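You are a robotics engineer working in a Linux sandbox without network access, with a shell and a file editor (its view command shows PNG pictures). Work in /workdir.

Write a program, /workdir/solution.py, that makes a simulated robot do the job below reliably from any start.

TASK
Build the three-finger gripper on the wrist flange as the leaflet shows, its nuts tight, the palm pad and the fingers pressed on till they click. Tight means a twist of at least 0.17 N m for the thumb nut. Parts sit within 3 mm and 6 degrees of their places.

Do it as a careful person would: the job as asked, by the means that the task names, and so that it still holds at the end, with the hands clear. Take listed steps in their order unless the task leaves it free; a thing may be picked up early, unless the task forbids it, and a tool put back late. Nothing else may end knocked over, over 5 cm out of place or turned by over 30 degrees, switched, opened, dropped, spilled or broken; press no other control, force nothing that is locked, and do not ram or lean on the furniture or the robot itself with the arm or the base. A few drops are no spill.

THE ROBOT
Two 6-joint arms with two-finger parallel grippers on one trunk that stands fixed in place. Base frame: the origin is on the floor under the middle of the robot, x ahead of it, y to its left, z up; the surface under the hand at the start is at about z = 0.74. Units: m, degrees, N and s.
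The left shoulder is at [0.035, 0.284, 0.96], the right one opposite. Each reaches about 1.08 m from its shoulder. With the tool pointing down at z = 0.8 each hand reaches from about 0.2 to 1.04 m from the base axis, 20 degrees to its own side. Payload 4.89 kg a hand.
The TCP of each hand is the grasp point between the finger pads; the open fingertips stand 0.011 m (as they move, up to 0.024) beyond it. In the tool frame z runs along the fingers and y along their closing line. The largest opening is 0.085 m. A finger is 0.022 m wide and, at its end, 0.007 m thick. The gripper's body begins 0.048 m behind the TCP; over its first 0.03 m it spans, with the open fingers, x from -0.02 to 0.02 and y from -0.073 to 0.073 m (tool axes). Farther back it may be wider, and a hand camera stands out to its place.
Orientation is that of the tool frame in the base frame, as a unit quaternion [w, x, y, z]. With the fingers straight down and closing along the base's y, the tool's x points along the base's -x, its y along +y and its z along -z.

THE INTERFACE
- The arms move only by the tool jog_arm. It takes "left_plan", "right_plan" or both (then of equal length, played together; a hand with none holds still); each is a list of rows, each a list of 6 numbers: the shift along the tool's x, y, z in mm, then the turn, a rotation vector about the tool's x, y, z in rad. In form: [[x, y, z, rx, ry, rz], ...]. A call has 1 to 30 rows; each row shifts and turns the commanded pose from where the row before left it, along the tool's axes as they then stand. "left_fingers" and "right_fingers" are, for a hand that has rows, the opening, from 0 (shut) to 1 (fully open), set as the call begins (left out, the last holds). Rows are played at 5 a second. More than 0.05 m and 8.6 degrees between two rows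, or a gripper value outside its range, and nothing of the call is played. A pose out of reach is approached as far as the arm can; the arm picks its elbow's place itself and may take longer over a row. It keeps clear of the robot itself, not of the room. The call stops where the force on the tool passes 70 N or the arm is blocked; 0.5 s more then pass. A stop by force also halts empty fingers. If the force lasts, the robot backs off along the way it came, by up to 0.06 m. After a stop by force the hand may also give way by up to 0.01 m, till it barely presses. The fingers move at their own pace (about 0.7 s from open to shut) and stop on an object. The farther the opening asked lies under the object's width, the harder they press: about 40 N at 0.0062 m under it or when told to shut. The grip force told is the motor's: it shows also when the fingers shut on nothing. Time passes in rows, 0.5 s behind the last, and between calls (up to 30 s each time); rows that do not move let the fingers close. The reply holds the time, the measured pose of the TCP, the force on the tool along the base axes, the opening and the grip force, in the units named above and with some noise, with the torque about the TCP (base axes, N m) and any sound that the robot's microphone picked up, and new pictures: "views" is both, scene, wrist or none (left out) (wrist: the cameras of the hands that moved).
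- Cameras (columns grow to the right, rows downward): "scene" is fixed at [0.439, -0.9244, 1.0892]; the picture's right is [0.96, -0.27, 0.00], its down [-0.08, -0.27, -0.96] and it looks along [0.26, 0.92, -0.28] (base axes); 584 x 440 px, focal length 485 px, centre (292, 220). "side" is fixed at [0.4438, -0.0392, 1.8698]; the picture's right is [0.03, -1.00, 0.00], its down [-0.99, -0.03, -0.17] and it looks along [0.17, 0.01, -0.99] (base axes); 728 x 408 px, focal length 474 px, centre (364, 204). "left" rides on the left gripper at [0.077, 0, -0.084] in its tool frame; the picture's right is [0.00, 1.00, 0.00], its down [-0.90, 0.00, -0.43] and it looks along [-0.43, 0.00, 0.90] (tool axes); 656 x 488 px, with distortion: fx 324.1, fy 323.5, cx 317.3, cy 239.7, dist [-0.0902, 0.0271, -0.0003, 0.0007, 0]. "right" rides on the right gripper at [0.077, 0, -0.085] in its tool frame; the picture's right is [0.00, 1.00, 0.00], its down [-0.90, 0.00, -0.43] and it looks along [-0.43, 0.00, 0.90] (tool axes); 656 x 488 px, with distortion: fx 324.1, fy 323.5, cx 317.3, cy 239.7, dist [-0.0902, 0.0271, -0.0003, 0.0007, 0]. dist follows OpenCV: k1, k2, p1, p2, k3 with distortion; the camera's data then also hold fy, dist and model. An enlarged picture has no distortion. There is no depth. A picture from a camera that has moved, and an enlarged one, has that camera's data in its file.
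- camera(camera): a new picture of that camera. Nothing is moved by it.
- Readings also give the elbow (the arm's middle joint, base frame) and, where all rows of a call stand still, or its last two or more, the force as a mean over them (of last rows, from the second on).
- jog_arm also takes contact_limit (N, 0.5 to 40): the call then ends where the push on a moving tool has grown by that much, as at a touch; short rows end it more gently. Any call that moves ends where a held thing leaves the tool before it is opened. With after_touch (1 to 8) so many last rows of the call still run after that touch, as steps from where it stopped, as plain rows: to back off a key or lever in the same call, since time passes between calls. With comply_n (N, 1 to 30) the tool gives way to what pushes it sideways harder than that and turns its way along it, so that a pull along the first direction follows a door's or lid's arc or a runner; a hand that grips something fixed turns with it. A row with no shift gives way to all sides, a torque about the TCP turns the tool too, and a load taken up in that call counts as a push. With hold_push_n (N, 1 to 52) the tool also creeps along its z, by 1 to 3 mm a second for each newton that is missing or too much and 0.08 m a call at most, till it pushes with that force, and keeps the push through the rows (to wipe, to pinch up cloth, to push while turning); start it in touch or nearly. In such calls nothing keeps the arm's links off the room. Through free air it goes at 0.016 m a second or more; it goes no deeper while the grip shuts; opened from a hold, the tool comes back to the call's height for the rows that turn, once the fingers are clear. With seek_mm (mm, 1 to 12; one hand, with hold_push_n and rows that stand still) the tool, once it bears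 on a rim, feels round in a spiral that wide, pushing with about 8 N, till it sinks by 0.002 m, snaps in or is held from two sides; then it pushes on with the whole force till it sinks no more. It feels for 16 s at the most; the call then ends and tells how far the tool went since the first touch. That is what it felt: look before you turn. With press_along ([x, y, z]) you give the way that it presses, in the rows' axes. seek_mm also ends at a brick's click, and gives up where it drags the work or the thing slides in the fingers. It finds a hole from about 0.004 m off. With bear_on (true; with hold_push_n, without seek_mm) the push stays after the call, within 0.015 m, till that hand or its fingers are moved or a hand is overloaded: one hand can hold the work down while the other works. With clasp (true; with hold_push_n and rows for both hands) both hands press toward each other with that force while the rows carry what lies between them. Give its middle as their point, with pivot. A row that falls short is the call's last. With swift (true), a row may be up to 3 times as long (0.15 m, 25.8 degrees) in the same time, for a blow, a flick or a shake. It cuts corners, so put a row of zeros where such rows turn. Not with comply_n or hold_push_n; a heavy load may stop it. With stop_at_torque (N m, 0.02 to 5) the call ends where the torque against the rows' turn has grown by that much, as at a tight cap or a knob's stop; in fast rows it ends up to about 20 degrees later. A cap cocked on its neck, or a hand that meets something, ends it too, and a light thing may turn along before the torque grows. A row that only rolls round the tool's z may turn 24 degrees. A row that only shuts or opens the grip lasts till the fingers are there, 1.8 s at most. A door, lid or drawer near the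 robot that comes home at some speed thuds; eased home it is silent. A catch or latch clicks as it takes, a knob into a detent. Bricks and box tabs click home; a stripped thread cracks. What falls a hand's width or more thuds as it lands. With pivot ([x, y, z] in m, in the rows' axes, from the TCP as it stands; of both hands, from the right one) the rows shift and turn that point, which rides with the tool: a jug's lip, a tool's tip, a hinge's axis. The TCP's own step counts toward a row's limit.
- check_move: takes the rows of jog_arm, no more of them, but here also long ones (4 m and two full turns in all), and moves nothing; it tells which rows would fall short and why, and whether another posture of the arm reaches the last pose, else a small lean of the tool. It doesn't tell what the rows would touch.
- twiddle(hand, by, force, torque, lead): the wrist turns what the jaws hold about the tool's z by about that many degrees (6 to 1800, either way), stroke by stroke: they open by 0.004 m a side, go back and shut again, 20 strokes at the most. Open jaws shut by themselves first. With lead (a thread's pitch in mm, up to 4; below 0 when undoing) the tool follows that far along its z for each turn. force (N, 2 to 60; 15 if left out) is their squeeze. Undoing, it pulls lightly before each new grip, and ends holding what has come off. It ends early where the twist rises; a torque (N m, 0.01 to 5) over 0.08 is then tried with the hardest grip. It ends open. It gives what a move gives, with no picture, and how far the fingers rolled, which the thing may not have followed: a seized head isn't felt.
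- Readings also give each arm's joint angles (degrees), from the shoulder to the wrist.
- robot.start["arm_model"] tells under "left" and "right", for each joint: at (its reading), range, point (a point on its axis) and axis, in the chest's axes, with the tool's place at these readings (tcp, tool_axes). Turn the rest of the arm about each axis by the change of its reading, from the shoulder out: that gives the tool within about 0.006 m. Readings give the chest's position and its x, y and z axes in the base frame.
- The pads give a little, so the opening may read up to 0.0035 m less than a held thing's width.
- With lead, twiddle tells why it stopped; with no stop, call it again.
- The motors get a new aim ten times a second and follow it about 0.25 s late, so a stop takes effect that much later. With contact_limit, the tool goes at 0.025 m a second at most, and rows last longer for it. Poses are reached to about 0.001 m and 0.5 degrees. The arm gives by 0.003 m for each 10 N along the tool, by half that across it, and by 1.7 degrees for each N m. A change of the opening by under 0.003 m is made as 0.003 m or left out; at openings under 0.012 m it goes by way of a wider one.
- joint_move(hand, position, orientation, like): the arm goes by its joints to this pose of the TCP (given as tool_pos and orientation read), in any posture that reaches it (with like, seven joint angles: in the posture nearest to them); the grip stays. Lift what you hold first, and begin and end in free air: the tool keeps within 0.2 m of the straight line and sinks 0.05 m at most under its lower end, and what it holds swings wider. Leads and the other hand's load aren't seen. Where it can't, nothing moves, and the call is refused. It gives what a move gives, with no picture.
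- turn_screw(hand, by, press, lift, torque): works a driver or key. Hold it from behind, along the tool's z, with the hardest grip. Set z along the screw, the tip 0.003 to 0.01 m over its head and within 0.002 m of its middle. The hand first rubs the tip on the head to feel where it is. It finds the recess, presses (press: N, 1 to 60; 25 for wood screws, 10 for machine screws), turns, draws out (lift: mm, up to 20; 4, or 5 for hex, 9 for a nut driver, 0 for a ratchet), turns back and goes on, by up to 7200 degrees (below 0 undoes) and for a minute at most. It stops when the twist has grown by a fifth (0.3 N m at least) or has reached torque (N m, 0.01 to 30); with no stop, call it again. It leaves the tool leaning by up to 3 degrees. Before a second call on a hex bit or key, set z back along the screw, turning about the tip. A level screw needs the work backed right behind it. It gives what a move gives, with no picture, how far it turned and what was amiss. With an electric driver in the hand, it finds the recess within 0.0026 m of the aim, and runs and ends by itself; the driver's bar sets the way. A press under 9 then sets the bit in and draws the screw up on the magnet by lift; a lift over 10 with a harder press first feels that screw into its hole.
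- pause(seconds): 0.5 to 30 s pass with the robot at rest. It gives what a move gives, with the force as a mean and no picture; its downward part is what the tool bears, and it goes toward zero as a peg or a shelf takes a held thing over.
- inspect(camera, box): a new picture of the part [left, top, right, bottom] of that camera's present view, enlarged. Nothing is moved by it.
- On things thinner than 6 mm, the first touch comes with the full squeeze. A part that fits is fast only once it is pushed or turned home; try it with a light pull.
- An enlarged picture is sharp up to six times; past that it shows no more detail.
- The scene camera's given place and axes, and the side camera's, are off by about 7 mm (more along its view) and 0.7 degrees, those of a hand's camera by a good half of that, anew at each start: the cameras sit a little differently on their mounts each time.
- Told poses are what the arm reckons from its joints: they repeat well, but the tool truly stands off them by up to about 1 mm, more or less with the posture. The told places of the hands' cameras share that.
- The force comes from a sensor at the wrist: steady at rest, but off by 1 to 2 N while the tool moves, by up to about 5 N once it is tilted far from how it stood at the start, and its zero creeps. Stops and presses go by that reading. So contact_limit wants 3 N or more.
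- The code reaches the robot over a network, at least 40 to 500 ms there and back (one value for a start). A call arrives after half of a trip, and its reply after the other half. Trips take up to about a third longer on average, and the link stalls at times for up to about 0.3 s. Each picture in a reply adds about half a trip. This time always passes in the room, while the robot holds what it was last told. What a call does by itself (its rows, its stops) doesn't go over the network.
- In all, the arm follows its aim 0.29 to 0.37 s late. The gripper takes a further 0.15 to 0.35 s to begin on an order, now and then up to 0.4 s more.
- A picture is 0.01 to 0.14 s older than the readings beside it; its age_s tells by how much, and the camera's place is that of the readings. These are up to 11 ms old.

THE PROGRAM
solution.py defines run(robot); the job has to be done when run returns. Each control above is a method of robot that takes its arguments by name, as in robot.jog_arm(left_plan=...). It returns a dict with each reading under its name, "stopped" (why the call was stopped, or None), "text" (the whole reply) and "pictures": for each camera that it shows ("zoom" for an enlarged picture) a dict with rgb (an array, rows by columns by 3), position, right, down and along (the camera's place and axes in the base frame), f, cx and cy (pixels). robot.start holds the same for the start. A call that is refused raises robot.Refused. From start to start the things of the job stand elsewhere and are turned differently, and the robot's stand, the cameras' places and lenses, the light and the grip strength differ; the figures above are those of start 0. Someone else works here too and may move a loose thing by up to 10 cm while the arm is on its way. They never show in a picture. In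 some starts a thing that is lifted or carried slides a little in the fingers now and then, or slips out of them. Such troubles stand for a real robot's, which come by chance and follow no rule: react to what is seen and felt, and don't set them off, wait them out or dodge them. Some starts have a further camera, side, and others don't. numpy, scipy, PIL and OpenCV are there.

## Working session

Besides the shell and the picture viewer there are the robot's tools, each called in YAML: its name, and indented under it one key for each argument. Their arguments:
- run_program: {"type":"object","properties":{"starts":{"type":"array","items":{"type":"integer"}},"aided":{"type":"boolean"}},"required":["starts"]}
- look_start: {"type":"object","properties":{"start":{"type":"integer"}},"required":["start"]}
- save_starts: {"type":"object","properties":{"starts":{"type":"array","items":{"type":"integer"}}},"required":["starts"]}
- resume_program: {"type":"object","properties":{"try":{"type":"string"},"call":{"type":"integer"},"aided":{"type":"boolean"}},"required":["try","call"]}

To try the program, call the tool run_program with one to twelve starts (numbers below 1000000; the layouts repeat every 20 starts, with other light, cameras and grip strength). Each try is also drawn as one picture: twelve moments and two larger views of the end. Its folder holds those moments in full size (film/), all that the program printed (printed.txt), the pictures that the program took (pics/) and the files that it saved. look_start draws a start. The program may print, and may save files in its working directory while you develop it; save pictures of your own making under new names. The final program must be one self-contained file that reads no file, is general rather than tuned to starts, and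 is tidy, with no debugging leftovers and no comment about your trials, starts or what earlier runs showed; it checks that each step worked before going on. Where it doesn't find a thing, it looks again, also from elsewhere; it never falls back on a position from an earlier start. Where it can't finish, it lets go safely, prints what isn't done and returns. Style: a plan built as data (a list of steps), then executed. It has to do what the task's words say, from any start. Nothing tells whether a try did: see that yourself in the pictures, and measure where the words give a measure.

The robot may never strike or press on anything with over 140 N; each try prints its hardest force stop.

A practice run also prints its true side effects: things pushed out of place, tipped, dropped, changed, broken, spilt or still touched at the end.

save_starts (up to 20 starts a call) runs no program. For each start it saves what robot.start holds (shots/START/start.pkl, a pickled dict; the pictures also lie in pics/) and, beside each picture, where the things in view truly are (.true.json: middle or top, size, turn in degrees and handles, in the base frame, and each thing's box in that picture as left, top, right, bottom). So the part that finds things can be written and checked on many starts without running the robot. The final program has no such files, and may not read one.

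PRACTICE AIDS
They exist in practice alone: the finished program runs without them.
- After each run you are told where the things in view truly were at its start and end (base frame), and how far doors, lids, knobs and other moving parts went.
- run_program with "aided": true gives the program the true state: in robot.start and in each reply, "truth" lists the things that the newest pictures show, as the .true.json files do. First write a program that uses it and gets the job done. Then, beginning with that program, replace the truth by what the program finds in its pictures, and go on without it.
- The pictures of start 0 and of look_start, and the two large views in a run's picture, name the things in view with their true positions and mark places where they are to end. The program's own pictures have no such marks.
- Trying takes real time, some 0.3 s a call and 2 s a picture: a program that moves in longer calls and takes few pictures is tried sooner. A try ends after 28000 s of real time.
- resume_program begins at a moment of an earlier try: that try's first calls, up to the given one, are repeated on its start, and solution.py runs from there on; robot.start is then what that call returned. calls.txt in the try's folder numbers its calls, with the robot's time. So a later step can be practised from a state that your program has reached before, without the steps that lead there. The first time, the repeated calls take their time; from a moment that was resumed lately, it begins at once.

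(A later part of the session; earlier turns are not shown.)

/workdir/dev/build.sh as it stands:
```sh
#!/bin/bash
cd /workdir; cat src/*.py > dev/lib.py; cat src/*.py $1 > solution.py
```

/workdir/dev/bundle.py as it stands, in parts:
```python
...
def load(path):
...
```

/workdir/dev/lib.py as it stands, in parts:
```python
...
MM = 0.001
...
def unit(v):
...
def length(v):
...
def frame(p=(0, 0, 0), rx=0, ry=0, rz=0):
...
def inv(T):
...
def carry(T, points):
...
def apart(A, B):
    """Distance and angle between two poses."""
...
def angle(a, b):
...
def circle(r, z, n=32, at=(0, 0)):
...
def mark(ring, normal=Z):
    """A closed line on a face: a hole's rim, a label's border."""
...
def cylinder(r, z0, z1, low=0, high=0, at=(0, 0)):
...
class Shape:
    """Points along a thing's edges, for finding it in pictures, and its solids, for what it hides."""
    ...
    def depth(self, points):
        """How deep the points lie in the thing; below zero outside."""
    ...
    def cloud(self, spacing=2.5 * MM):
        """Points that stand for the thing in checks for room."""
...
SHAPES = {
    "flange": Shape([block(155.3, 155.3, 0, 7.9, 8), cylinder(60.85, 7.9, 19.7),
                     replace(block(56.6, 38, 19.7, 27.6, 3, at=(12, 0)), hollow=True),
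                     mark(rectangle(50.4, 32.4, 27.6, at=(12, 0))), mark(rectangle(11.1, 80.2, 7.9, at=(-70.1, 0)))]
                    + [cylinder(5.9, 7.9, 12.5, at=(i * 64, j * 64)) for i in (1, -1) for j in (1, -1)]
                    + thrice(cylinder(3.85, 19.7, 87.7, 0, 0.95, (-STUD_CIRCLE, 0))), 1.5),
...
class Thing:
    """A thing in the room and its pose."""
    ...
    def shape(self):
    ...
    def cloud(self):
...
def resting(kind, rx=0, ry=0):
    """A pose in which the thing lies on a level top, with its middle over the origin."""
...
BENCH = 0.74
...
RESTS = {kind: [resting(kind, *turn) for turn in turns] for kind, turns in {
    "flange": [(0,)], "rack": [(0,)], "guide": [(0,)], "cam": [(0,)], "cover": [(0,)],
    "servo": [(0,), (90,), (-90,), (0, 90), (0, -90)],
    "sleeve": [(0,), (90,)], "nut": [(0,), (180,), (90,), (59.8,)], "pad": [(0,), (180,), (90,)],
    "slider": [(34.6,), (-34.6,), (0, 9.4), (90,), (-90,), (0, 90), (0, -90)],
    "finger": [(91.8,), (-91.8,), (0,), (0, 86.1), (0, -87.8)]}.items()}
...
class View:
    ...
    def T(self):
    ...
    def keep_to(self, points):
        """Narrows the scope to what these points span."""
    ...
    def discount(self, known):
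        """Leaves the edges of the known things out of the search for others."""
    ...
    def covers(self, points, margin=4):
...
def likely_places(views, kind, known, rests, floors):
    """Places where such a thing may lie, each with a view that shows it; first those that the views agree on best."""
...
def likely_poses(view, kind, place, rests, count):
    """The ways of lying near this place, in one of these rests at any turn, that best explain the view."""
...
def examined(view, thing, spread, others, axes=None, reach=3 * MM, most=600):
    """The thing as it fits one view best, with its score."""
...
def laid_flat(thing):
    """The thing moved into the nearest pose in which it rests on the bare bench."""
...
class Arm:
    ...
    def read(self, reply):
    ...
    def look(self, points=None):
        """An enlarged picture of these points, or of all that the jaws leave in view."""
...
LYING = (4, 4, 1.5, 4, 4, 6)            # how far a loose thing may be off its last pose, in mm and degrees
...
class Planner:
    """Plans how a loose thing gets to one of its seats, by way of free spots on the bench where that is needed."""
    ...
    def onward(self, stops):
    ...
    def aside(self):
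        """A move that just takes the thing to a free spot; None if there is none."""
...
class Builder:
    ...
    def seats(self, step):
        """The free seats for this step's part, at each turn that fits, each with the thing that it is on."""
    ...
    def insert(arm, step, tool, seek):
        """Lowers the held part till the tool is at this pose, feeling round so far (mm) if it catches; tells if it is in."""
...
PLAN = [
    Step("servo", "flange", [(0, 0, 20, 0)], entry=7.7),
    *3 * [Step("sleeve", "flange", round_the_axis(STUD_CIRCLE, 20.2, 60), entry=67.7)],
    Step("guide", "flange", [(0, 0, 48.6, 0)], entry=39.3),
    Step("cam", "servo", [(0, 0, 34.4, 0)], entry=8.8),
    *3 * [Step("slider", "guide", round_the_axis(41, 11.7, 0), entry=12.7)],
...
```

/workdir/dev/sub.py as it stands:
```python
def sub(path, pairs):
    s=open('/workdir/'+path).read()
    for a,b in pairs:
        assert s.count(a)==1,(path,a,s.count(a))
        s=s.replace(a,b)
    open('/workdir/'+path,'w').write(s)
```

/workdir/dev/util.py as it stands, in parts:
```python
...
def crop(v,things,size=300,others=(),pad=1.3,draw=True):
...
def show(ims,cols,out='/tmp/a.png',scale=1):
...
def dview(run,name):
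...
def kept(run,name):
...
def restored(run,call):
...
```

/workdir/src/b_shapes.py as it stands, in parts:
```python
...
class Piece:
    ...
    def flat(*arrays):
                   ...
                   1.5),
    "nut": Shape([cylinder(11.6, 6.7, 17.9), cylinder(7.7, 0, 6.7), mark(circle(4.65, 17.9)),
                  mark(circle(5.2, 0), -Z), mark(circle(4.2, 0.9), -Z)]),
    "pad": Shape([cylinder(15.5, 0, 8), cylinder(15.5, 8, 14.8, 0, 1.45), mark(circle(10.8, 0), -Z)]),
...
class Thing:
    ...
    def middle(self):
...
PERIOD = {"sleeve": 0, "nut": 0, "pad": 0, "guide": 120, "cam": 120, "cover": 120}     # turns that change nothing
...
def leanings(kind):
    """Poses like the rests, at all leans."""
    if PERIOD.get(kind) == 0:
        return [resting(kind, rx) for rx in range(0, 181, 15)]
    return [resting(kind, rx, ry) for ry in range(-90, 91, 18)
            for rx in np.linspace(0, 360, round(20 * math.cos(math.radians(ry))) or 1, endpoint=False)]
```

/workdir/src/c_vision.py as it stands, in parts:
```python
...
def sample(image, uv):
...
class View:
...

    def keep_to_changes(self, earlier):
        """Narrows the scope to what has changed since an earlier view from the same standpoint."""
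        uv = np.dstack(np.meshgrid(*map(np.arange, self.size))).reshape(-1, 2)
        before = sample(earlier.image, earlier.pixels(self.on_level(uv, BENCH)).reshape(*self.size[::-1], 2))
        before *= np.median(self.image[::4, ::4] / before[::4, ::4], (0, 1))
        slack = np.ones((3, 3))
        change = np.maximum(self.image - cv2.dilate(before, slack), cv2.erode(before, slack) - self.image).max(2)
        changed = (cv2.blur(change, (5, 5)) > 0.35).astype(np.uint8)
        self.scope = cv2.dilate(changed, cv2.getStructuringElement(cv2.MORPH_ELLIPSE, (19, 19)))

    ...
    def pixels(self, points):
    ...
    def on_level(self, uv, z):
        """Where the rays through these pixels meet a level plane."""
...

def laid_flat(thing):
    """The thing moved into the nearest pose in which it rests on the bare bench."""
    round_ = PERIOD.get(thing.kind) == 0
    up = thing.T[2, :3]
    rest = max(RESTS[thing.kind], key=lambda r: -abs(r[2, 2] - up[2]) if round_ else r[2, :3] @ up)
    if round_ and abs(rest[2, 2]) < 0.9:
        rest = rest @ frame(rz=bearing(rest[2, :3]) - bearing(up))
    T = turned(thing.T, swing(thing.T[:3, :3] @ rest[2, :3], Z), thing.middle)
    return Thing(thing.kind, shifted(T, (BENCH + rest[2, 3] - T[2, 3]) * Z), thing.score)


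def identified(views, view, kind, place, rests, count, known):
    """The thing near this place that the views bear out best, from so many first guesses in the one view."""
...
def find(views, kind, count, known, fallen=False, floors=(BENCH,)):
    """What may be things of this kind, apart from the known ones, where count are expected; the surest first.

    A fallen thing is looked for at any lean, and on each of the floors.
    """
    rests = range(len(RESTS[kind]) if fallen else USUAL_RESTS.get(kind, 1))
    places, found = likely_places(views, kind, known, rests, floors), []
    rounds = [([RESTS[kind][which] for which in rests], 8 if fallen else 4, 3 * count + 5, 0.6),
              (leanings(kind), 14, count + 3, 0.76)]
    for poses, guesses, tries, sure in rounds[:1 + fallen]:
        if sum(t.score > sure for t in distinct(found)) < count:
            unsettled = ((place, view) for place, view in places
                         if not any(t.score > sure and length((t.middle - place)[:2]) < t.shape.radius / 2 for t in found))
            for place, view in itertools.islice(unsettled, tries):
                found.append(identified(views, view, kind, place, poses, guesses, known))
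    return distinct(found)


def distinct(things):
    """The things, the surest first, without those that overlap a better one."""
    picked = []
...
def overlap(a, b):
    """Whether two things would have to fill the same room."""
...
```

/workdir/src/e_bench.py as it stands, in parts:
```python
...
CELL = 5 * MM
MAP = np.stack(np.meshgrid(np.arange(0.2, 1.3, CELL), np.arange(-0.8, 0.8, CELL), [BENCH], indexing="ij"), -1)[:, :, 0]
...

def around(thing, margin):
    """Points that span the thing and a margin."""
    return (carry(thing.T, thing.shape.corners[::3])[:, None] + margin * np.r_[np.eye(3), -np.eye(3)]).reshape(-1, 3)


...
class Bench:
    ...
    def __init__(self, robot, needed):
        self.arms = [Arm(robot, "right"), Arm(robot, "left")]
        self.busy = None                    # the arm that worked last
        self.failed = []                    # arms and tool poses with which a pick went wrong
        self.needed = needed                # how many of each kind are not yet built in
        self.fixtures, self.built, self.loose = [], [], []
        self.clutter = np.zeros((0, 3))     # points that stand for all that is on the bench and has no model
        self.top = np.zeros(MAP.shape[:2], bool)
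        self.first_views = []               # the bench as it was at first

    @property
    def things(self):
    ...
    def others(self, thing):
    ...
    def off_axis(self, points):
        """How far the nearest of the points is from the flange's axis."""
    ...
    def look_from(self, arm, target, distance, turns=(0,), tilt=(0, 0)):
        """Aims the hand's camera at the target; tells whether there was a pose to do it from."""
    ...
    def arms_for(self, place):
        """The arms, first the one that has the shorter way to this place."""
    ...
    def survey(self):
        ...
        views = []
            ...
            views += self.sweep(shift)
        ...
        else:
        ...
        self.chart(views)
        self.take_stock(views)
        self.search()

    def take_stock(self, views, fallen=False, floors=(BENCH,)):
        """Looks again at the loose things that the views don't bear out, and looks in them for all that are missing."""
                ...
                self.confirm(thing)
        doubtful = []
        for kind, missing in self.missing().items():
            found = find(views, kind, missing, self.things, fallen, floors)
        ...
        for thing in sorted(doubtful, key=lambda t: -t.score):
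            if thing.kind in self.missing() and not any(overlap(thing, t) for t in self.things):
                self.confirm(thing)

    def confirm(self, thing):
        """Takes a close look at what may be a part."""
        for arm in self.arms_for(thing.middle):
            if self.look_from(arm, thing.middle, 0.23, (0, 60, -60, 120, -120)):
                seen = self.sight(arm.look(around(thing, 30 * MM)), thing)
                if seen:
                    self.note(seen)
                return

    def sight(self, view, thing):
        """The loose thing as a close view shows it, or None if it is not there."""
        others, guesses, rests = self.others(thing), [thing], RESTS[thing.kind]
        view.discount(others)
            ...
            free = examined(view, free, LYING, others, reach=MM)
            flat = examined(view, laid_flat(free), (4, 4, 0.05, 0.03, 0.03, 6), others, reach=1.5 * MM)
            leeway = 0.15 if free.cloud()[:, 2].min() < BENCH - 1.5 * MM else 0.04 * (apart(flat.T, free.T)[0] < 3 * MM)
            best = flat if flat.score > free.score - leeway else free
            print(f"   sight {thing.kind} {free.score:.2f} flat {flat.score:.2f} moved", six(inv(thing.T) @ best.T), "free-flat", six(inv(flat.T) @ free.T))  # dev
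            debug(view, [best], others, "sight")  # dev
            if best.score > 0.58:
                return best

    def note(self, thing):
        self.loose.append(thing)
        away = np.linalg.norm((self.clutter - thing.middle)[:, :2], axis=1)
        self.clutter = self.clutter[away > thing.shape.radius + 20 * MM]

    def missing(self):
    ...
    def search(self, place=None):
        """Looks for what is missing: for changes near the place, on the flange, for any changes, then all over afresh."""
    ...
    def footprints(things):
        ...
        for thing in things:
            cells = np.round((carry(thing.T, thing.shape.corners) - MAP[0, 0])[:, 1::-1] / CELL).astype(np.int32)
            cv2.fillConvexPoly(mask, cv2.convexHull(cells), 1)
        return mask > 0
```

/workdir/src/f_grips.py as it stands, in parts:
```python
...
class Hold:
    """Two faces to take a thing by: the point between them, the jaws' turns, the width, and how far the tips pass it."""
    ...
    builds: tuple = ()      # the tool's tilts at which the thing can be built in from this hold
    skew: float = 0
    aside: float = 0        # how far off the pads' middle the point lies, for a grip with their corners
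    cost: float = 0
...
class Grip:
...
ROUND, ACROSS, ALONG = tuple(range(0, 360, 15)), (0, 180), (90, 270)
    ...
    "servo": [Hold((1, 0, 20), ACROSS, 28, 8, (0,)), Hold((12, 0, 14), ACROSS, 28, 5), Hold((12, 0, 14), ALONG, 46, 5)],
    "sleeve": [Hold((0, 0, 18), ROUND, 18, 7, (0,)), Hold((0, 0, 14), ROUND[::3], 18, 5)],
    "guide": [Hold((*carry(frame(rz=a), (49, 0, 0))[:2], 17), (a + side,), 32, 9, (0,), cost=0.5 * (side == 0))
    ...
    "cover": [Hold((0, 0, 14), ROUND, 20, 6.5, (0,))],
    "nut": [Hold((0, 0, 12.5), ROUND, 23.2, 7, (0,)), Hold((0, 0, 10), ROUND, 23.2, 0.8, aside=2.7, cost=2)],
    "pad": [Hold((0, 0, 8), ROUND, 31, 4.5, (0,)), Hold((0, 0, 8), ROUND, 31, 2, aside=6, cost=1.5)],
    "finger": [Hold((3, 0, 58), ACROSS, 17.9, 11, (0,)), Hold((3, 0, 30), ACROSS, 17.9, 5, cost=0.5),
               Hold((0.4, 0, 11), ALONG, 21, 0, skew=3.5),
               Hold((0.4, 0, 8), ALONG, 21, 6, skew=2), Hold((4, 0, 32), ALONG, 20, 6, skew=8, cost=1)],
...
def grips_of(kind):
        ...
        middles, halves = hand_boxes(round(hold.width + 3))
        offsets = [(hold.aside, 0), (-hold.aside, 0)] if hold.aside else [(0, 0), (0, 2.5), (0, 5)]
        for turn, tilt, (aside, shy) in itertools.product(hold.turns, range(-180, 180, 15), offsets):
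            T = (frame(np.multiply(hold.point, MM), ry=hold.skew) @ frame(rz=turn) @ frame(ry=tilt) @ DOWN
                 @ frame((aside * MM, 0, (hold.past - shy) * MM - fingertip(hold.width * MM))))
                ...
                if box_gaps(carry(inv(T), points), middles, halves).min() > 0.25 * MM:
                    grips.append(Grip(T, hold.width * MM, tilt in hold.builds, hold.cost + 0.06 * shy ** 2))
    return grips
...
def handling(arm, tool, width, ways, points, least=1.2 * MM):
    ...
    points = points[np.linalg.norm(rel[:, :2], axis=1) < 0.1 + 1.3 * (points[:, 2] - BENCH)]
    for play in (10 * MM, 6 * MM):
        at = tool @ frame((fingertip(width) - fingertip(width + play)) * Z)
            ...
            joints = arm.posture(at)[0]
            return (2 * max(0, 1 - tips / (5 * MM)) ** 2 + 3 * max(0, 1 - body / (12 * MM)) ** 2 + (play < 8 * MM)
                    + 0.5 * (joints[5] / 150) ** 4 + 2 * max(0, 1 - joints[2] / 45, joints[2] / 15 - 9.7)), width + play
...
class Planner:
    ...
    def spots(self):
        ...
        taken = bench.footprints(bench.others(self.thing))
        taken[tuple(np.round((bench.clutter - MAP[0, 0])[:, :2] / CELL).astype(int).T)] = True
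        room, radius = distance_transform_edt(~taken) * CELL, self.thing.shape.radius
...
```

View /tmp/a.png

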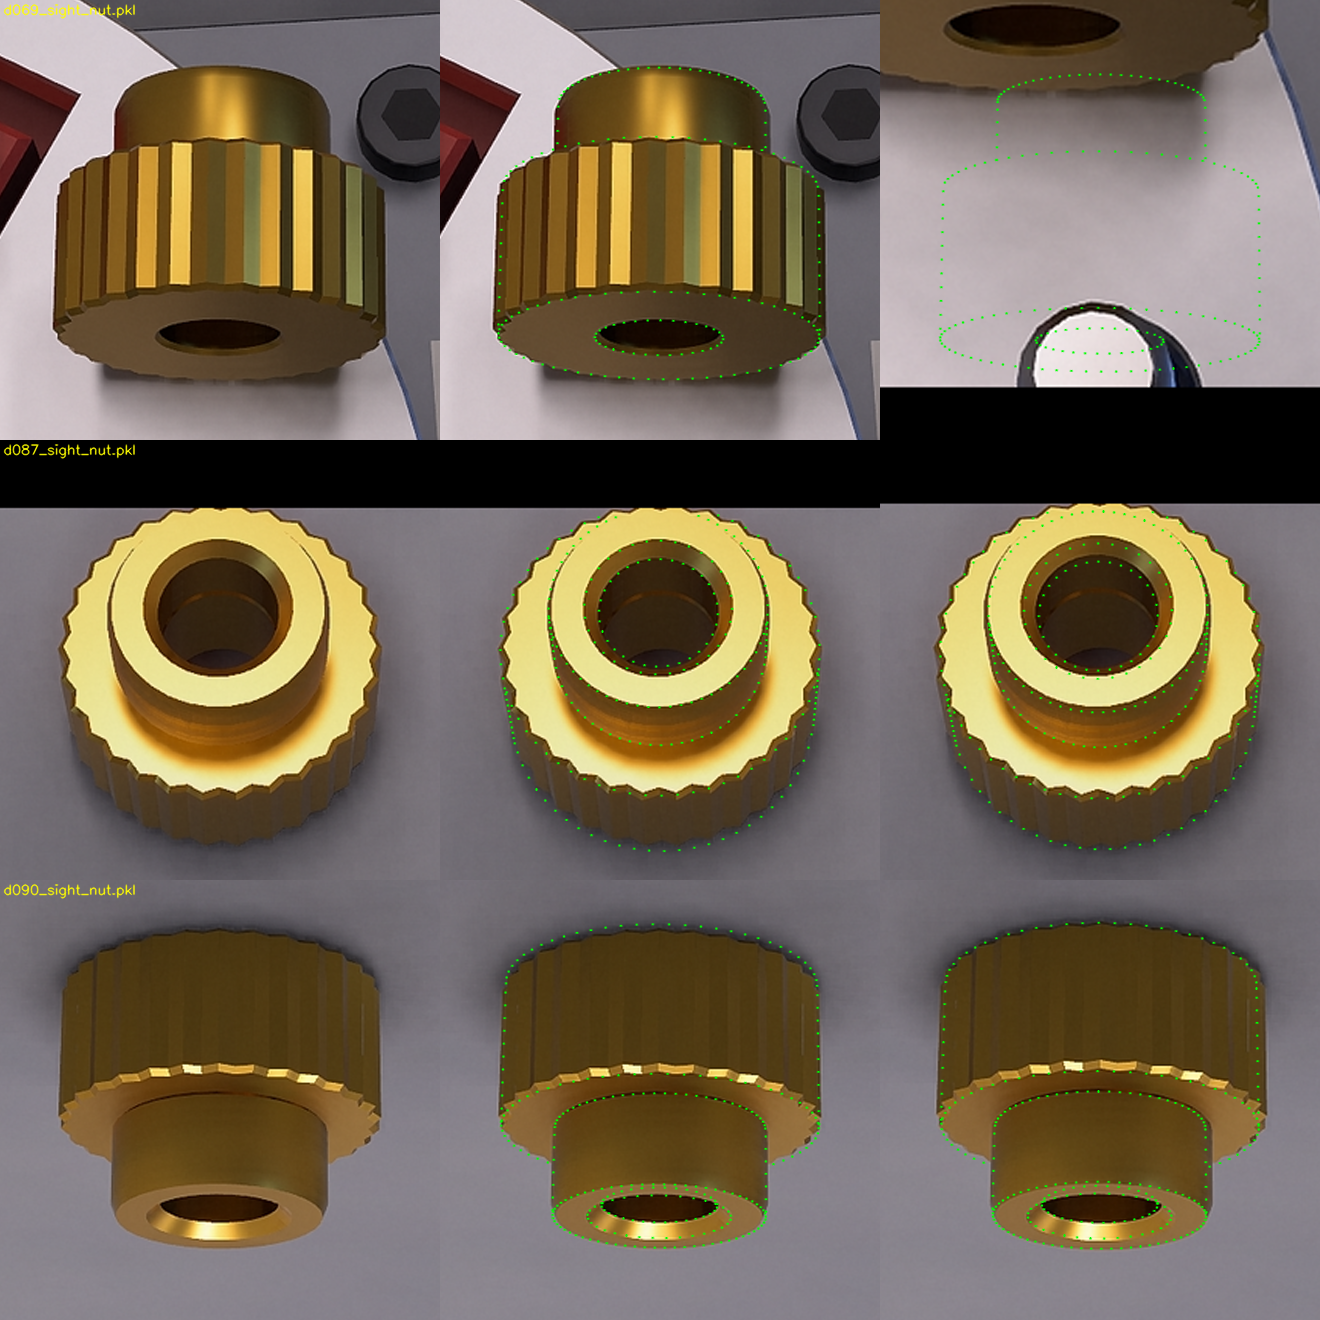

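```bash
cd /workdir; export NOBUILD=1; cat > /tmp/t.py <<'E'
import sys; sys.path.insert(0,'/workdir/dev')
from util import *
import random
D=[]
for run in ('024_start41','024_start56','024_start40','024_start53','024_start49','022_start58'):
    for f in sorted(glob.glob(f'runs/{run}/d*sight_nut.pkl')):
        v,th,oth=dview(run,os.path.basename(f)[:4]); t=th[0]
        if t.cloud()[:,2].min()<BENCH+.005:
            v.discount(oth)
            if examined(v,t,LYING,oth).score>.7 and v.covers(t.cloud()).all(): D.append((v,t,[o for o in oth if length(o.middle-t.middle)<.08]))
G={'up':[d for d in D if d[1].T[2,2]>.9][::3],'down':[d for d in D if d[1].T[2,2]<-.9][::2],'lying':[d for d in D if abs(d[1].T[2,2])<.9]}
print({k:len(g) for k,g in G.items()})
def test(r,c,rb,cb,z1,z2,h1,h2,h3):
    SHAPES['nut']=Shape([cylinder(r,z1,z2,c,c), cylinder(rb,0,z1,cb), mark(circle(h1,z2)), mark(circle(h2,0),-Z), mark(circle(h3,.9),-Z)])
    RESTS['nut']=[resting('nut',a) for a in (0,180,90,59.8)]
    out=[]
    for k,g in G.items():
        R=[]
        for v,t,o in g:
            fr=examined(v,examined(v,t,LYING,o),LYING,o,reach=MM); fl=examined(v,laid_flat(fr),(4,4,.05,.03,.03,6),o,reach=1.5*MM)
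            R.append((fr.score,fl.score,(fr.middle-fl.middle)@unit(v.T[:3,3]-fl.middle)*1e3))
        out.append(f'{k} {np.mean(R,0).round(2)}')
    print((r,c,rb,cb,z1,z2,h1,h2,h3),*out,flush=True)
test(11.6,0,7.7,0,6.7,17.9,4.65,5.2,4.2)
test(11.8,0,7.9,0,6.7,17.9,4.65,5.3,4.3)
test(11.8,.5,8,.3,6.7,18,4.7,5.4,4.4)
test(11.9,.5,8,.4,7,18,4.7,5.4,4.4)
test(11.7,.4,8,.3,7,18,4.7,5.4,4.4)
test(11.7,0,8,0,7,18,4.7,5.4,4.4)
test(11.8,.3,7.9,0,6.8,18,4.75,5.4,4.4)
E
python3 /tmp/t.py
```

```text
{'up': 11, 'down': 5, 'lying': 6}
(11.6, 0, 7.7, 0, 6.7, 17.9, 4.65, 5.2, 4.2) up [ 0.83  0.8  -0.87] down [0.85 0.78 3.06] lying [0.78 0.74 0.33]
(11.8, 0, 7.9, 0, 6.7, 17.9, 4.65, 5.3, 4.3) up [ 0.82  0.8  -2.97] down [0.83 0.81 0.44] lying [ 0.78  0.74 -1.29]
(11.8, 0.5, 8, 0.3, 6.7, 18, 4.7, 5.4, 4.4) up [0.83 0.81 0.1 ] down [0.81 0.79 0.84] lying [0.78 0.75 1.08]
(11.9, 0.5, 8, 0.4, 7, 18, 4.7, 5.4, 4.4) up [ 0.83  0.8  -0.86] down [0.8  0.79 0.29] lying [0.78 0.77 0.5 ]
(11.7, 0.4, 8, 0.3, 7, 18, 4.7, 5.4, 4.4) up [0.83 0.8  1.03] down [0.81 0.78 1.03] lying [0.78 0.74 1.59]
(11.7, 0, 8, 0, 7, 18, 4.7, 5.4, 4.4) up [ 0.82  0.8  -1.9 ] down [ 0.83  0.81 -0.51] lying [ 0.79  0.74 -0.93]
(11.8, 0.3, 7.9, 0, 6.8, 18, 4.75, 5.4, 4.4) up [ 0.83  0.8  -1.32] down [0.83 0.8  0.33] lying [ 0.78  0.75 -0.17]
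```

```bash
cd /workdir; python3 - <<'E'
import sys; sys.path.insert(0,'dev')
from sub import sub
sub('src/b_shapes.py',[
('''    "nut": Shape([cylinder(11.6, 6.7, 17.9), cylinder(7.7, 0, 6.7), mark(circle(4.65, 17.9)),
                  mark(circle(5.2, 0), -Z), mark(circle(4.2, 0.9), -Z)]),''',
'''    "nut": Shape([cylinder(11.85, 6.9, 18, 0.5, 0.5), cylinder(8, 0, 6.9, 0.35), mark(circle(4.7, 18)),
                  mark(circle(5.4, 0), -Z), mark(circle(4.4, 0.9), -Z)]),'''),
('''    """Poses like the rests, at all leans."""
    if PERIOD.get(kind) == 0:
        return [resting(kind, rx) for rx in range(0, 181, 15)]
    return [resting(kind, rx, ry) for ry in range(-90, 91, 18)
            for rx in np.linspace(0, 360, round(20 * math.cos(math.radians(ry))) or 1, endpoint=False)]''',
'''    """Poses at all leans, with the thing's middle about as high as when it lies flat."""
    if PERIOD.get(kind) == 0:
        turns = [(rx, 0) for rx in range(0, 181, 15)]
    else:
        turns = [(rx, ry) for ry in range(-90, 91, 18)
                 for rx in np.linspace(0, 360, round(20 * math.cos(math.radians(ry))) or 1, endpoint=False)]
    return [frame(14 * MM * Z, *turn) @ frame(-SHAPES[kind].middle) for turn in turns]'''),
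])
sub('src/f_grips.py',[('ROUND, 23.2, 7, (0,)), Hold((0, 0, 10), ROUND, 23.2, 0.8','ROUND, 23.8, 7, (0,)), Hold((0, 0, 10), ROUND, 23.8, 0.8')])
E
dev/build.sh dev/harness.py; export NOBUILD=1; cat > /tmp/t2.py <<'E'
import sys; sys.path.insert(0,'/workdir/dev')
from util import *
V,L=kept('024_start47','s029'); known=sum(L,[]); fl=L[1][0]
for v in V: v.keep_to(carry(fl.T, np.r_[circle(130, 0), circle(100, 110)] * MM))
P=likely_places(V,'guide',known,[0],BENCH + np.arange(0, 0.09, 0.014))
ims=[]
for p,v in P[:5]:
    t0=time.time(); g=likely_poses(v,'guide',p,leanings('guide'),14); t1=time.time()
    e=[examined(v, t, (4, 4, 3, 7, 7, 6), known, most=300) for t in g]; b=max(e,key=lambda t:t.merit)
    print(p.round(3),V.index(v),[round(t.score,2) for t in e],b.middle.round(3),round(t1-t0),flush=True); ims.append(crop(v,[b],300))
show(ims,5)
E
python3 /tmp/t2.py
```

```text
[0.68 0.04 0.82] 0 [np.float64(0.3), np.float64(0.3), np.float64(0.29), np.float64(0.28), np.float64(0.26), np.float64(0.33), np.float64(0.27), np.float64(0.3), np.float64(0.31), np.float64(0.22), np.float64(0.31), np.float64(0.3), np.float64(0.26), np.float64(0.35)] [0.71 0.07 0.84] 16
[ 0.77 -0.03  0.75] 2 [np.float64(0.16), np.float64(0.08), np.float64(0.15), np.float64(0.05), np.float64(0.09), np.float64(0.11), np.float64(0.14), np.float64(0.1), np.float64(0.11), np.float64(0.05), np.float64(0.26), np.float64(0.06), np.float64(0.06), np.float64(0.09)] [ 0.75 -0.04  0.77] 14
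[0.68 0.05 0.82] 2 [np.float64(0.32), np.float64(0.34), np.float64(0.31), np.float64(0.34), np.float64(0.35), np.float64(0.38), np.float64(0.32), np.float64(0.31), np.float64(0.33), np.float64(0.37), np.float64(0.34), np.float64(0.39), np.float64(0.33), np.float64(0.43)] [0.71 0.08 0.84] 17
[0.69 0.09 0.81] 1 [np.float64(0.72), np.float64(0.47), np.float64(0.47), np.float64(0.25), np.float64(0.32), np.float64(0.27), np.float64(0.24), np.float64(0.27), np.float64(0.27), np.float64(0.22), np.float64(0.28), np.float64(0.34), np.float64(0.24), np.float64(0.17)] [0.72 0.06 0.82] 14
[ 0.72 -0.01  0.81] 0 [np.float64(0.27), np.float64(0.23), np.float64(0.25), np.float64(0.29), np.float64(0.28), np.float64(0.28), np.float64(0.15), np.float64(0.2), np.float64(0.23), np.float64(0.23), np.float64(0.27), np.float64(0.17), np.float64(0.13), np.float64(0.22)] [0.71 0.02 0.82] 14
```

View /tmp/a.png

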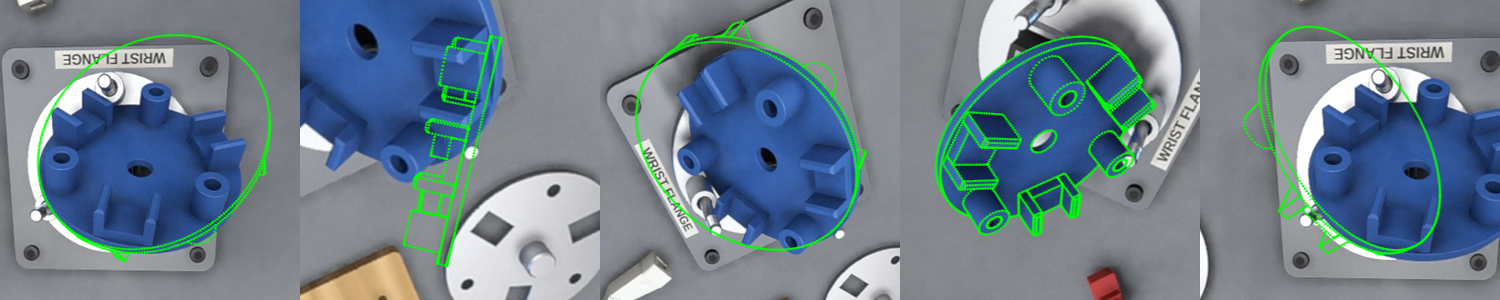

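```bash
cd /workdir; python3 - <<'E'
import sys; sys.path.insert(0,'dev')
from sub import sub
sub('src/b_shapes.py',[
('''    if PERIOD.get(kind) == 0:
        turns = [(rx, 0) for rx in range(0, 181, 15)]
    else:
        turns = [(rx, ry) for ry in range(-90, 91, 18)
                 for rx in np.linspace(0, 360, round(20 * math.cos(math.radians(ry))) or 1, endpoint=False)]
    return [frame(14 * MM * Z, *turn) @ frame(-SHAPES[kind].middle) for turn in turns]''',
'''    period, (most, step) = PERIOD.get(kind, 360), (180, 18) if len(RESTS[kind]) > 1 else (54, 9)
    return [frame(14 * MM * Z, rx=lean) @ frame(rz=turn) @ frame(-SHAPES[kind].middle) for lean in range(0, most + 1, step)
            for turn in np.linspace(0, period, round(period * math.sin(math.radians(lean)) / step) or 1, endpoint=False)]'''),
])
E
dev/build.sh dev/harness.py; export NOBUILD=1; python3 /tmp/t2.py | sed 's/np.float64//g'
```

```text
[0.68 0.04 0.82] 0 [(0.3), (0.24), (0.19), (0.24), (0.26), (0.23), (0.22), (0.21), (0.21), (0.2), (0.19), (0.19), (0.19), (0.22)] [0.71 0.06 0.83] 6
[ 0.77 -0.03  0.75] 2 [(0.08), (0.12), (0.05), (0.12), (0.14), (0.15), (0.1), (0.12), (0.13), (0.13), (0.07), (0.11), (0.1), (0.12)] [ 0.73 -0.06  0.77] 5
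[0.68 0.05 0.82] 2 [(0.28), (0.33), (0.22), (0.23), (0.25), (0.25), (0.23), (0.2), (0.24), (0.2), (0.15), (0.18), (0.22), (0.19)] [0.71 0.07 0.83] 7
[0.69 0.09 0.81] 1 [(0.71), (0.28), (0.26), (0.2), (0.23), (0.25), (0.2), (0.18), (0.2), (0.23), (0.17), (0.2), (0.24), (0.18)] [0.72 0.06 0.82] 7
[ 0.72 -0.01  0.81] 0 [(0.11), (0.16), (0.08), (0.1), (0.11), (0.17), (0.09), (0.11), (0.09), (0.16), (0.13), (0.1), (0.11), (0.09)] [0.72 0.03 0.83] 6
```

```bash
cd /workdir; python3 - <<'E'
import sys; sys.path.insert(0,'dev')
from sub import sub
sub('src/c_vision.py',[
('''def laid_flat(thing):
    """The thing moved into the nearest pose in which it rests on the bare bench."""''',
'''def floor_under(thing, others):
    """The height of the first surface under the thing's middle."""
    line = thing.middle - np.arange(0, thing.middle[2] - BENCH, 0.5 * MM)[:, None] * Z
    return max(line[t.shape.depth(carry(inv(t.T), line)) > -0.25 * MM, 2].max(initial=BENCH) for t in others)


def laid_flat(thing, floor):
    """The thing moved into the nearest pose in which it rests on a level floor."""'''),
('(BENCH + rest[2, 3] - T[2, 3])','(floor + rest[2, 3] - T[2, 3])'),
('''    def keep_to_changes(self, earlier):
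        """Narrows the scope to what has changed since an earlier view from the same standpoint."""
        uv = np.dstack(np.meshgrid(*map(np.arange, self.size))).reshape(-1, 2)
        before = sample(earlier.image, earlier.pixels(self.on_level(uv, BENCH)).reshape(*self.size[::-1], 2))
''','''    def ground(self):
        """For each pixel, the point of the bench's plane that it shows."""
        uv = np.dstack(np.meshgrid(*map(np.arange, self.size)))
        return self.on_level(uv.reshape(-1, 2), BENCH).reshape(*uv.shape[:2], 3)

    def keep_to_changes(self, earlier):
        """Narrows the scope to what has changed since an earlier view from the same standpoint."""
        before = sample(earlier.image, earlier.pixels(self.ground()))
'''),
])
sub('src/e_bench.py',[
('''def around(thing, margin):''','''def cell_of(points):
    """The indices of the map's cells under the points."""
    cells = np.round((points - MAP[0, 0])[..., :2] / CELL).astype(np.int32)
    return tuple(np.moveaxis(np.clip(cells, 0, np.subtract(MAP.shape[:2], 1)), -1, 0))


def around(thing, margin):'''),
('''        doubtful = []
        for kind, missing''','''        doubtful, charted = [], binary_dilation(self.top, iterations=11)
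        for view in views:
            view.scope = view.scope & charted[cell_of(view.ground())]
        for kind, missing'''),
('''            if thing.kind in self.missing() and not any(overlap(thing, t) for t in self.things):
                self.confirm(thing)

    def confirm(self, thing):
        """Takes a close look at what may be a part."""
        for arm in self.arms_for(thing.middle):
            if self.look_from(arm, thing.middle, 0.23, (0, 60, -60, 120, -120)):
                seen = self.sight(arm.look(around(thing, 30 * MM)), thing)
                if seen:
                    self.note(seen)
                return
''','''            if thing.kind in self.missing() and not any(overlap(thing, t) for t in self.things):
                self.confirm(thing, 0.7 if fallen else 0.58)

    def confirm(self, thing, least=0.58):
        """Takes a close look at what may be a part; where the bench was not bare before, it has to score this much."""
        for arm in self.arms_for(thing.middle):
            if self.look_from(arm, thing.middle, 0.23, (0, 60, -60, 120, -120)):
                seen = self.sight(arm.look(around(thing, 30 * MM)), thing)
                if seen and (seen.score > least or self.top[cell_of(seen.middle)] and not self.clutter_at(seen, -5 * MM).any()):
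                    self.note(seen)
                return
'''),
('''            flat = examined(view, laid_flat(free), (4, 4, 0.05, 0.03, 0.03, 6), others, reach=1.5 * MM)
            leeway = 0.15 if free.cloud()[:, 2].min() < BENCH - 1.5 * MM else 0.04 * (apart(flat.T, free.T)[0] < 3 * MM)
            best = flat if flat.score > free.score - leeway else free
''','''            floor = floor_under(free, others)
            flat = examined(view, laid_flat(free, floor), (4, 4, 0.05, 0.03, 0.03, 6), others, reach=1.5 * MM)
            alike = abs(flat.middle - free.middle)[2] < 5 * MM and angle(flat.T[2, :3], free.T[2, :3]) < 5
            best = flat if flat.score > free.score - 0.12 * (alike or free.cloud()[:, 2].min() < BENCH - 1.5 * MM) else free
'''),
('''            if best.score > 0.58:
                return best

    def note(self, thing):
        self.loose.append(thing)
        away = np.linalg.norm((self.clutter - thing.middle)[:, :2], axis=1)
        self.clutter = self.clutter[away > thing.shape.radius + 20 * MM]
''','''            found.append(best)
            if best.score > 0.62:
                break
        return max((t for t in found if t.score > 0.5), key=lambda t: t.score, default=None)

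    def clutter_at(self, thing, margin):
        return np.linalg.norm((self.clutter - thing.middle)[:, :2], axis=1) < thing.shape.radius + margin

    def note(self, thing):
        """Takes the thing for a loose part; clutter charted at its place was the thing itself."""
        self.loose.append(thing)
        if self.clutter_at(thing, -5 * MM).any():
            self.clutter = self.clutter[~self.clutter_at(thing, 20 * MM)]
'''),
("others, guesses, rests = self.others(thing), [thing], RESTS[thing.kind]","others, guesses, rests, found = self.others(thing), [thing], RESTS[thing.kind], []"),
('''            cells = np.round((carry(thing.T, thing.shape.corners) - MAP[0, 0])[:, 1::-1] / CELL).astype(np.int32)
''','''            cells = np.column_stack(cell_of(carry(thing.T, thing.shape.corners))[::-1]).astype(np.int32)
'''),
])
sub('src/f_grips.py',[('''taken[tuple(np.round((bench.clutter - MAP[0, 0])[:, :2] / CELL).astype(int).T)] = True''','''taken[cell_of(bench.clutter)] = True''')])
E
```

```text
(no output)
```

```bash
cd /workdir; python3 - <<'E'
import sys; sys.path.insert(0,'dev')
from sub import sub
sub('src/e_bench.py',[
('''        if self.clutter_at(thing, -5 * MM).any():
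            self.clutter =''','''        if not self.surveyed or self.clutter_at(thing, -5 * MM).any():
            self.clutter ='''),
('''        self.take_stock(views)
        self.search()
''','''        self.take_stock(views)
        self.search()
        self.surveyed = True
'''),
('''        self.first_views = []               # the bench as it was at first
''','''        self.first_views = []               # the bench as it was at first
        self.surveyed = False
'''),
])
E
dev/build.sh dev/harness.py; export NOBUILD=1; cat > /tmp/mc.py <<'E'
import sys; sys.path.insert(0,'/workdir/dev')
from util import *
import re,random
run='024_start41'
cks=sorted(int(re.findall(r'ck(\d+)',f)[0]) for f in glob.glob(f'runs/{run}/ck*.pkl'))
def stage(kind,n):
    for c in cks:
        B=restored(run,c)
        k=[t.kind for t in B.bench.built]
        nxt=PLAN[len(k)-1]
        if nxt.kind==kind and k.count(kind)==n: return B,nxt
exec(sys.argv[4]) if len(sys.argv)>4 else 0
kind,n,N=sys.argv[1],int(sys.argv[2]),int(sys.argv[3]); B,step=stage(kind,n); b=B.bench; b.loose=[t for t in b.loose if t.kind!=kind and b.off_axis(t.cloud())>.09]
rng=random.Random(1); res=[]; fl=b.built[0].T; t0=time.time()
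while len(res)<N:
    r=.075*math.sqrt(rng.random()); a=rng.random()*6.283; rest=rng.choice(RESTS[kind])
    p=carry(fl,[r*math.cos(a),r*math.sin(a),0]); t=Thing(kind,frame(np.r_[p[:2],.9],rz=rng.random()*360)@rest)
    f=floor_under(t,b.built); t.T[2,3]+=f-.9+.0005
    if max(o.shape.depth(carry(inv(o.T),t.cloud())).max() for o in b.built)>0 or max(t.shape.depth(carry(inv(t.T),o.cloud())).max() for o in b.built)>0: continue
    b.loose.append(t); P=Planner(b,t,[T for T,_ in B.seats(step)],step.entry*MM); m=P.aside() or P.onward(0); b.loose.remove(t)
    res.append(m is not None)
    if m is None: print('  no way',(carry(inv(fl),t.middle)*1e3).round(0),'up',t.T[2,2].round(1),flush=True)
print(kind,n,sum(res),'of',N,round(time.time()-t0),'s')
E
(python3 /tmp/mc.py sleeve 1 40 > /tmp/m1; python3 /tmp/mc.py nut 1 40 > /tmp/m3) & (python3 /tmp/mc.py slider 1 20 > /tmp/m2;  python3 /tmp/mc.py pad 0 15 > /tmp/m4); wait; cat /tmp/m1 /tmp/m2 /tmp/m3 /tmp/m4
```

```text
  no way [  5. -54.  29.] up 0.0
  no way [ 4. 30. 34.] up 1.0
  no way [  2. -35.  29.] up 0.0
  no way [  9. -38.  29.] up 0.0
  no way [ 20. -13.  58.] up 0.0
  no way [-26. -23.  29.] up 0.0
  no way [ 11. -39.  29.] up 0.0
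  no way [19. -4. 58.] up 0.0
sleeve 1 32 of 40 101 s
  no way [ 16. -23.  80.] up 0.0
  no way [-74.  -4.  27.] up 0.0
  no way [17. 15. 80.] up 0.0
slider 1 17 of 20 16 s
  no way [23.  4. 90.] up 0.5
  no way [ 28. -20.  90.] up 0.5
  no way [51. 33. 63.] up 1.0
  no way [ 31. -17.  91.] up 0.0
  no way [-1. 22. 88.] up 1.0
nut 1 35 of 40 192 s
  no way [-16. -17.  94.] up 0.0
  no way [51. 33. 62.] up 1.0
pad 0 13 of 15 38 s
```

```bash
cd /workdir; python3 - <<'E'
import sys; sys.path.insert(0,'dev')
from sub import sub
sub('src/f_grips.py',[
('''    skew: float = 0
''','''    skew: tuple = (0, 0)    # turns about x and y for faces that are not upright in the thing
'''),
('''Hold((0, 0, 14), ROUND[::3], 18, 5)],''','''Hold((0, 0, 14), ROUND[::3], 18, 5),
               Hold((0, 0, 14), ACROSS, 28.1, 2, skew=(90, 0), cost=2)],'''),
('''ROUND, 23.8, 0.8, aside=2.7, cost=2)],''','''ROUND, 23.8, 0.8, aside=2.7, cost=2),
            Hold((0, 0, 9), ACROSS, 18, 2, skew=(90, 0), cost=2)],'''),
('''ROUND, 31, 2, aside=6, cost=1.5)],''','''ROUND, 31, 2, aside=6, cost=1.5),
            Hold((0, 0, 7.4), ACROSS, 14.8, 2, skew=(90, 0), cost=2)],'''),
('skew=3.5)','skew=(0, 3.5))'),('skew=2)','skew=(0, 2))'),('skew=8,','skew=(0, 8),'),
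('frame(np.multiply(hold.point, MM), ry=hold.skew)','frame(np.multiply(hold.point, MM), *hold.skew)'),
('''else [(0, 0), (0, 2.5), (0, 5)]''','''else [(0, 0), (0, 2.5), (0, 5), (6, 2.5), (-6, 2.5)]'''),
('''hold.cost + 0.06 * shy ** 2))''','''cost))'''),
('''                    grips.append(Grip(T, hold.width * MM, tilt in hold.builds,''','''                    cost = hold.cost + 0.06 * shy ** 2 + 0.5 * (abs(aside) - hold.aside)
                    grips.append(Grip(T, hold.width * MM, tilt in hold.builds and not aside,'''),
('for play in (10 * MM, 6 * MM):','for play in (10 * MM, 6 * MM, 4 * MM):'),
('(play < 8 * MM)','(play < 8 * MM) + 2 * (play < 5 * MM)'),
])
E
dev/build.sh dev/harness.py; export NOBUILD=1;(python3 /tmp/mc.py sleeve 1 40 > /tmp/m1; python3 /tmp/mc.py pad 0 15 > /tmp/m4) & (python3 /tmp/mc.py slider 1 20 > /tmp/m2; python3 /tmp/mc.py nut 1 40 > /tmp/m3 ); wait; cat /tmp/m1 /tmp/m2 /tmp/m3 /tmp/m4
```

```text
  no way [ 4. 30. 34.] up 1.0
  no way [  2. -35.  29.] up 0.0
  no way [  9. -38.  29.] up 0.0
  no way [-26. -23.  29.] up 0.0
  no way [ 11. -39.  29.] up 0.0
  no way [19. -4. 58.] up 0.0
sleeve 1 34 of 40 183 s
  no way [ 16. -23.  80.] up 0.0
  no way [-74.  -4.  27.] up 0.0
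  no way [17. 15. 80.] up 0.0
slider 1 17 of 20 19 s
  no way [ 28. -20.  90.] up 0.5
  no way [51. 33. 63.] up 1.0
  no way [-1. 22. 88.] up 1.0
nut 1 37 of 40 298 s
  no way [51. 33. 62.] up 1.0
pad 0 14 of 15 51 s
```

```bash
cd /workdir; cp /tmp/src_v022/f_grips.py /tmp/f_old.py; python3 - <<'E'
import sys; sys.path.insert(0,'dev')
from sub import sub
sub('src/f_grips.py',[(b,a) for a,b in [
('''    skew: float = 0
''','''    skew: tuple = (0, 0)    # turns about x and y for faces that are not upright in the thing
'''),
('''Hold((0, 0, 14), ROUND[::3], 18, 5)],''','''Hold((0, 0, 14), ROUND[::3], 18, 5),
               Hold((0, 0, 14), ACROSS, 28.1, 2, skew=(90, 0), cost=2)],'''),
('''ROUND, 23.8, 0.8, aside=2.7, cost=2)],''','''ROUND, 23.8, 0.8, aside=2.7, cost=2),
            Hold((0, 0, 9), ACROSS, 18, 2, skew=(90, 0), cost=2)],'''),
('''ROUND, 31, 2, aside=6, cost=1.5)],''','''ROUND, 31, 2, aside=6, cost=1.5),
            Hold((0, 0, 7.4), ACROSS, 14.8, 2, skew=(90, 0), cost=2)],'''),
('skew=3.5)','skew=(0, 3.5))'),('skew=2)','skew=(0, 2))'),('skew=8,','skew=(0, 8),'),
('frame(np.multiply(hold.point, MM), ry=hold.skew)','frame(np.multiply(hold.point, MM), *hold.skew)'),
('''else [(0, 0), (0, 2.5), (0, 5)]''','''else [(0, 0), (0, 2.5), (0, 5), (6, 2.5), (-6, 2.5)]'''),
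('''                    grips.append(Grip(T, hold.width * MM, tilt in hold.builds, hold.cost + 0.06 * shy ** 2))''','''                    cost = hold.cost + 0.06 * shy ** 2 + 0.5 * (abs(aside) - hold.aside)
                    grips.append(Grip(T, hold.width * MM, tilt in hold.builds and not aside, cost))'''),
('for play in (10 * MM, 6 * MM):','for play in (10 * MM, 6 * MM, 4 * MM):'),
('(play < 8 * MM)','(play < 8 * MM) + 2 * (play < 5 * MM)'),
]])
E
dev/build.sh dev/harness.py; export NOBUILD=1; cat > /tmp/t.py <<'E'
import sys; sys.path.insert(0,'/workdir/dev')
from util import *
import re
n=0
for f in sorted(glob.glob('runs/02[0-4]*/log.txt')):
    run=f.split('/')[1]; ck=glob.glob(f'runs/{run}/ck*.pkl')
    if not ck: continue
    fl=pickle.load(open(ck[0],'rb'))['things'][1][0][1][:3,3]; n+=1
    L=open(f).read().split('\n')
    for i,l in enumerate(L):
        if 'slipped' in l and not any('INJECT' in x for x in L[i-4:i]):
            pk=[x for x in L[:i] if 'builds=' in x][-1]
            pl=re.search(r'\[ ?(0\.\d+) +(-?0\.\d+) +(0\.\d+) *\]',L[i+1]); fd=next((re.search(r'\(\[([\d.]+), (-?[\d.]+), ([\d.]+)\], ([\d.]+)',x) for x in L[i:i+30] if 'found' in x and '[(' in x),None)
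            r=lambda m: (round(math.hypot(float(m[1])-fl[0],float(m[2])-fl[1])*1e3),round(float(m[3])*1e3-740)) if m else None
            print(run,pk.split()[1],pk.split()[3],int(l[1:l.index(']')])-int(pk[1:pk.index(']')]),'lost',r(pl),'found',r(fd),'seat' in l)
print(n)
E
python3 /tmp/t.py
```

```text
020_start42 cover: builds=True 11 lost None found (387, 11) False
020_start50 servo: builds=True 11 lost None found (299, 22) False
022_start45 sleeve: builds=True 10 lost None found (315, 39) False
022_start50 finger: builds=False 10 lost None found (175, 11) False
022_start52 sleeve: builds=True 12 lost None found (247, 11) False
022_start52 sleeve: builds=True 10 lost None found (226, 15) False
022_start52 finger: builds=False 12 lost None found (187, 12) False
022_start57 finger: builds=False 9 lost None found (124, 9) False
024_start46 finger: builds=False 12 lost (340, 55) found (369, 12) False
024_start56 sleeve: builds=True 10 lost (110, 94) found (460, 14) False
024_start56 sleeve: builds=True 10 lost (47, 138) found (140, 6) False
024_start56 nut: builds=False 10 lost (439, 61) found (447, 11) False
024_start56 nut: builds=False 10 lost (300, 67) found (314, 13) False
32
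```

```bash
cd /workdir; python3 - <<'E'
import sys; sys.path.insert(0,'dev')
from sub import sub
sub('src/c_vision.py',[
('''    rounds = [([RESTS[kind][which] for which in rests], 8 if fallen else 4, 3 * count + 5, 0.6),
              (leanings(kind), 14, count + 3, 0.76)]
    for poses, guesses, tries, sure in rounds[:1 + fallen]:
        if sum(t.score > sure for t in distinct(found)) < count:
            unsettled = ((place, view) for place, view in places
                         if not any(t.score > sure and length((t.middle - place)[:2]) < t.shape.radius / 2 for t in found))
            for place, view in itertools.islice(unsettled, tries):
                found.append(identified(views, view, kind, place, poses, guesses, known))
    return distinct(found)
''','''    rounds = [([RESTS[kind][which] for which in rests], 8 if fallen else 4, 3 * count + 5, 0.6),
              (leanings(kind), 14, count + 3, 0.76), (leanings(kind), 14, 3, 0.55)]
    for k, (poses, guesses, tries, sure) in enumerate(rounds[:3 if fallen else 1]):
        if k == 2:      # a poor fit has often caught a part of the thing
            places = [(t.middle - 14 * MM * Z, view) for t in sorted(found, key=lambda t: -t.score)[:2] for view in views
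                      if t.score > 0.15 and view.covers(t.middle)]
        if sum(t.score > sure for t in distinct(found)) < count:
            unsettled = ((place, view) for place, view in places
                         if not any(t.score > sure and length((t.middle - place)[:2]) < t.shape.radius / 2 for t in found))
            for place, view in itertools.islice(unsettled, tries):
                found.append(identified(views, view, kind, place, poses, guesses, known))
    return distinct(found)
''')])
E
dev/build.sh dev/harness.py; export NOBUILD=1; cat > /tmp/t2.py <<'E'
import sys; sys.path.insert(0,'/workdir/dev')
from util import *
V,L=kept('024_start47','s029'); known=sum(L,[]); fl=L[1][0]
for v in V: v.keep_to(carry(fl.T, np.r_[circle(130, 0), circle(100, 110)] * MM))
I=lib.identified; skip=[]
def ident(views,view,kind,place,poses,*a):
    t=I(views,view,kind,place,poses,*a); print('  ',place.round(3).tolist(),V.index(view),len(poses),t.middle.round(3).tolist(),round(float(t.score),2),flush=True)
    if len(sys.argv)>1 and t.score>.5 and not skip: skip.append(1); t.score=0.1
    return t
lib.identified=ident
t0=time.time(); print([(t.middle.round(3).tolist(),round(t.score,2)) for t in find(V,'guide',1,known,True,BENCH + np.arange(0, 0.09, 0.014))],time.time()-t0)
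E
python3 /tmp/t2.py 1
```

```text
   [0.679, 0.045, 0.824] 0 1 [0.707, 0.066, 0.811] 0.17
   [0.774, -0.034, 0.754] 2 1 [0.778, -0.043, 0.771] 0.03
   [0.68, 0.051, 0.824] 2 1 [0.71, 0.064, 0.821] 0.2
   [0.695, 0.089, 0.81] 1 1 [0.713, 0.061, 0.812] 0.2
   [0.722, -0.005, 0.81] 0 1 [0.731, 0.007, 0.827] 0.08
   [0.688, 0.096, 0.782] 0 1 [0.72, 0.065, 0.78] 0.17
   [0.721, -0.001, 0.81] 2 1 [0.714, 0.025, 0.821] 0.09
   [0.713, 0.065, 0.796] 2 1 [0.717, 0.055, 0.796] 0.17
   [0.679, 0.045, 0.824] 0 41 [0.717, 0.061, 0.815] 0.72
   [0.774, -0.034, 0.754] 2 41 [0.774, -0.034, 0.768] 0.0
   [0.68, 0.051, 0.824] 2 41 [0.717, 0.061, 0.815] 0.72
   [0.695, 0.089, 0.81] 1 41 [0.717, 0.061, 0.815] 0.72
[([0.717, 0.061, 0.815], np.float64(0.72))] 43.73170709609985
```

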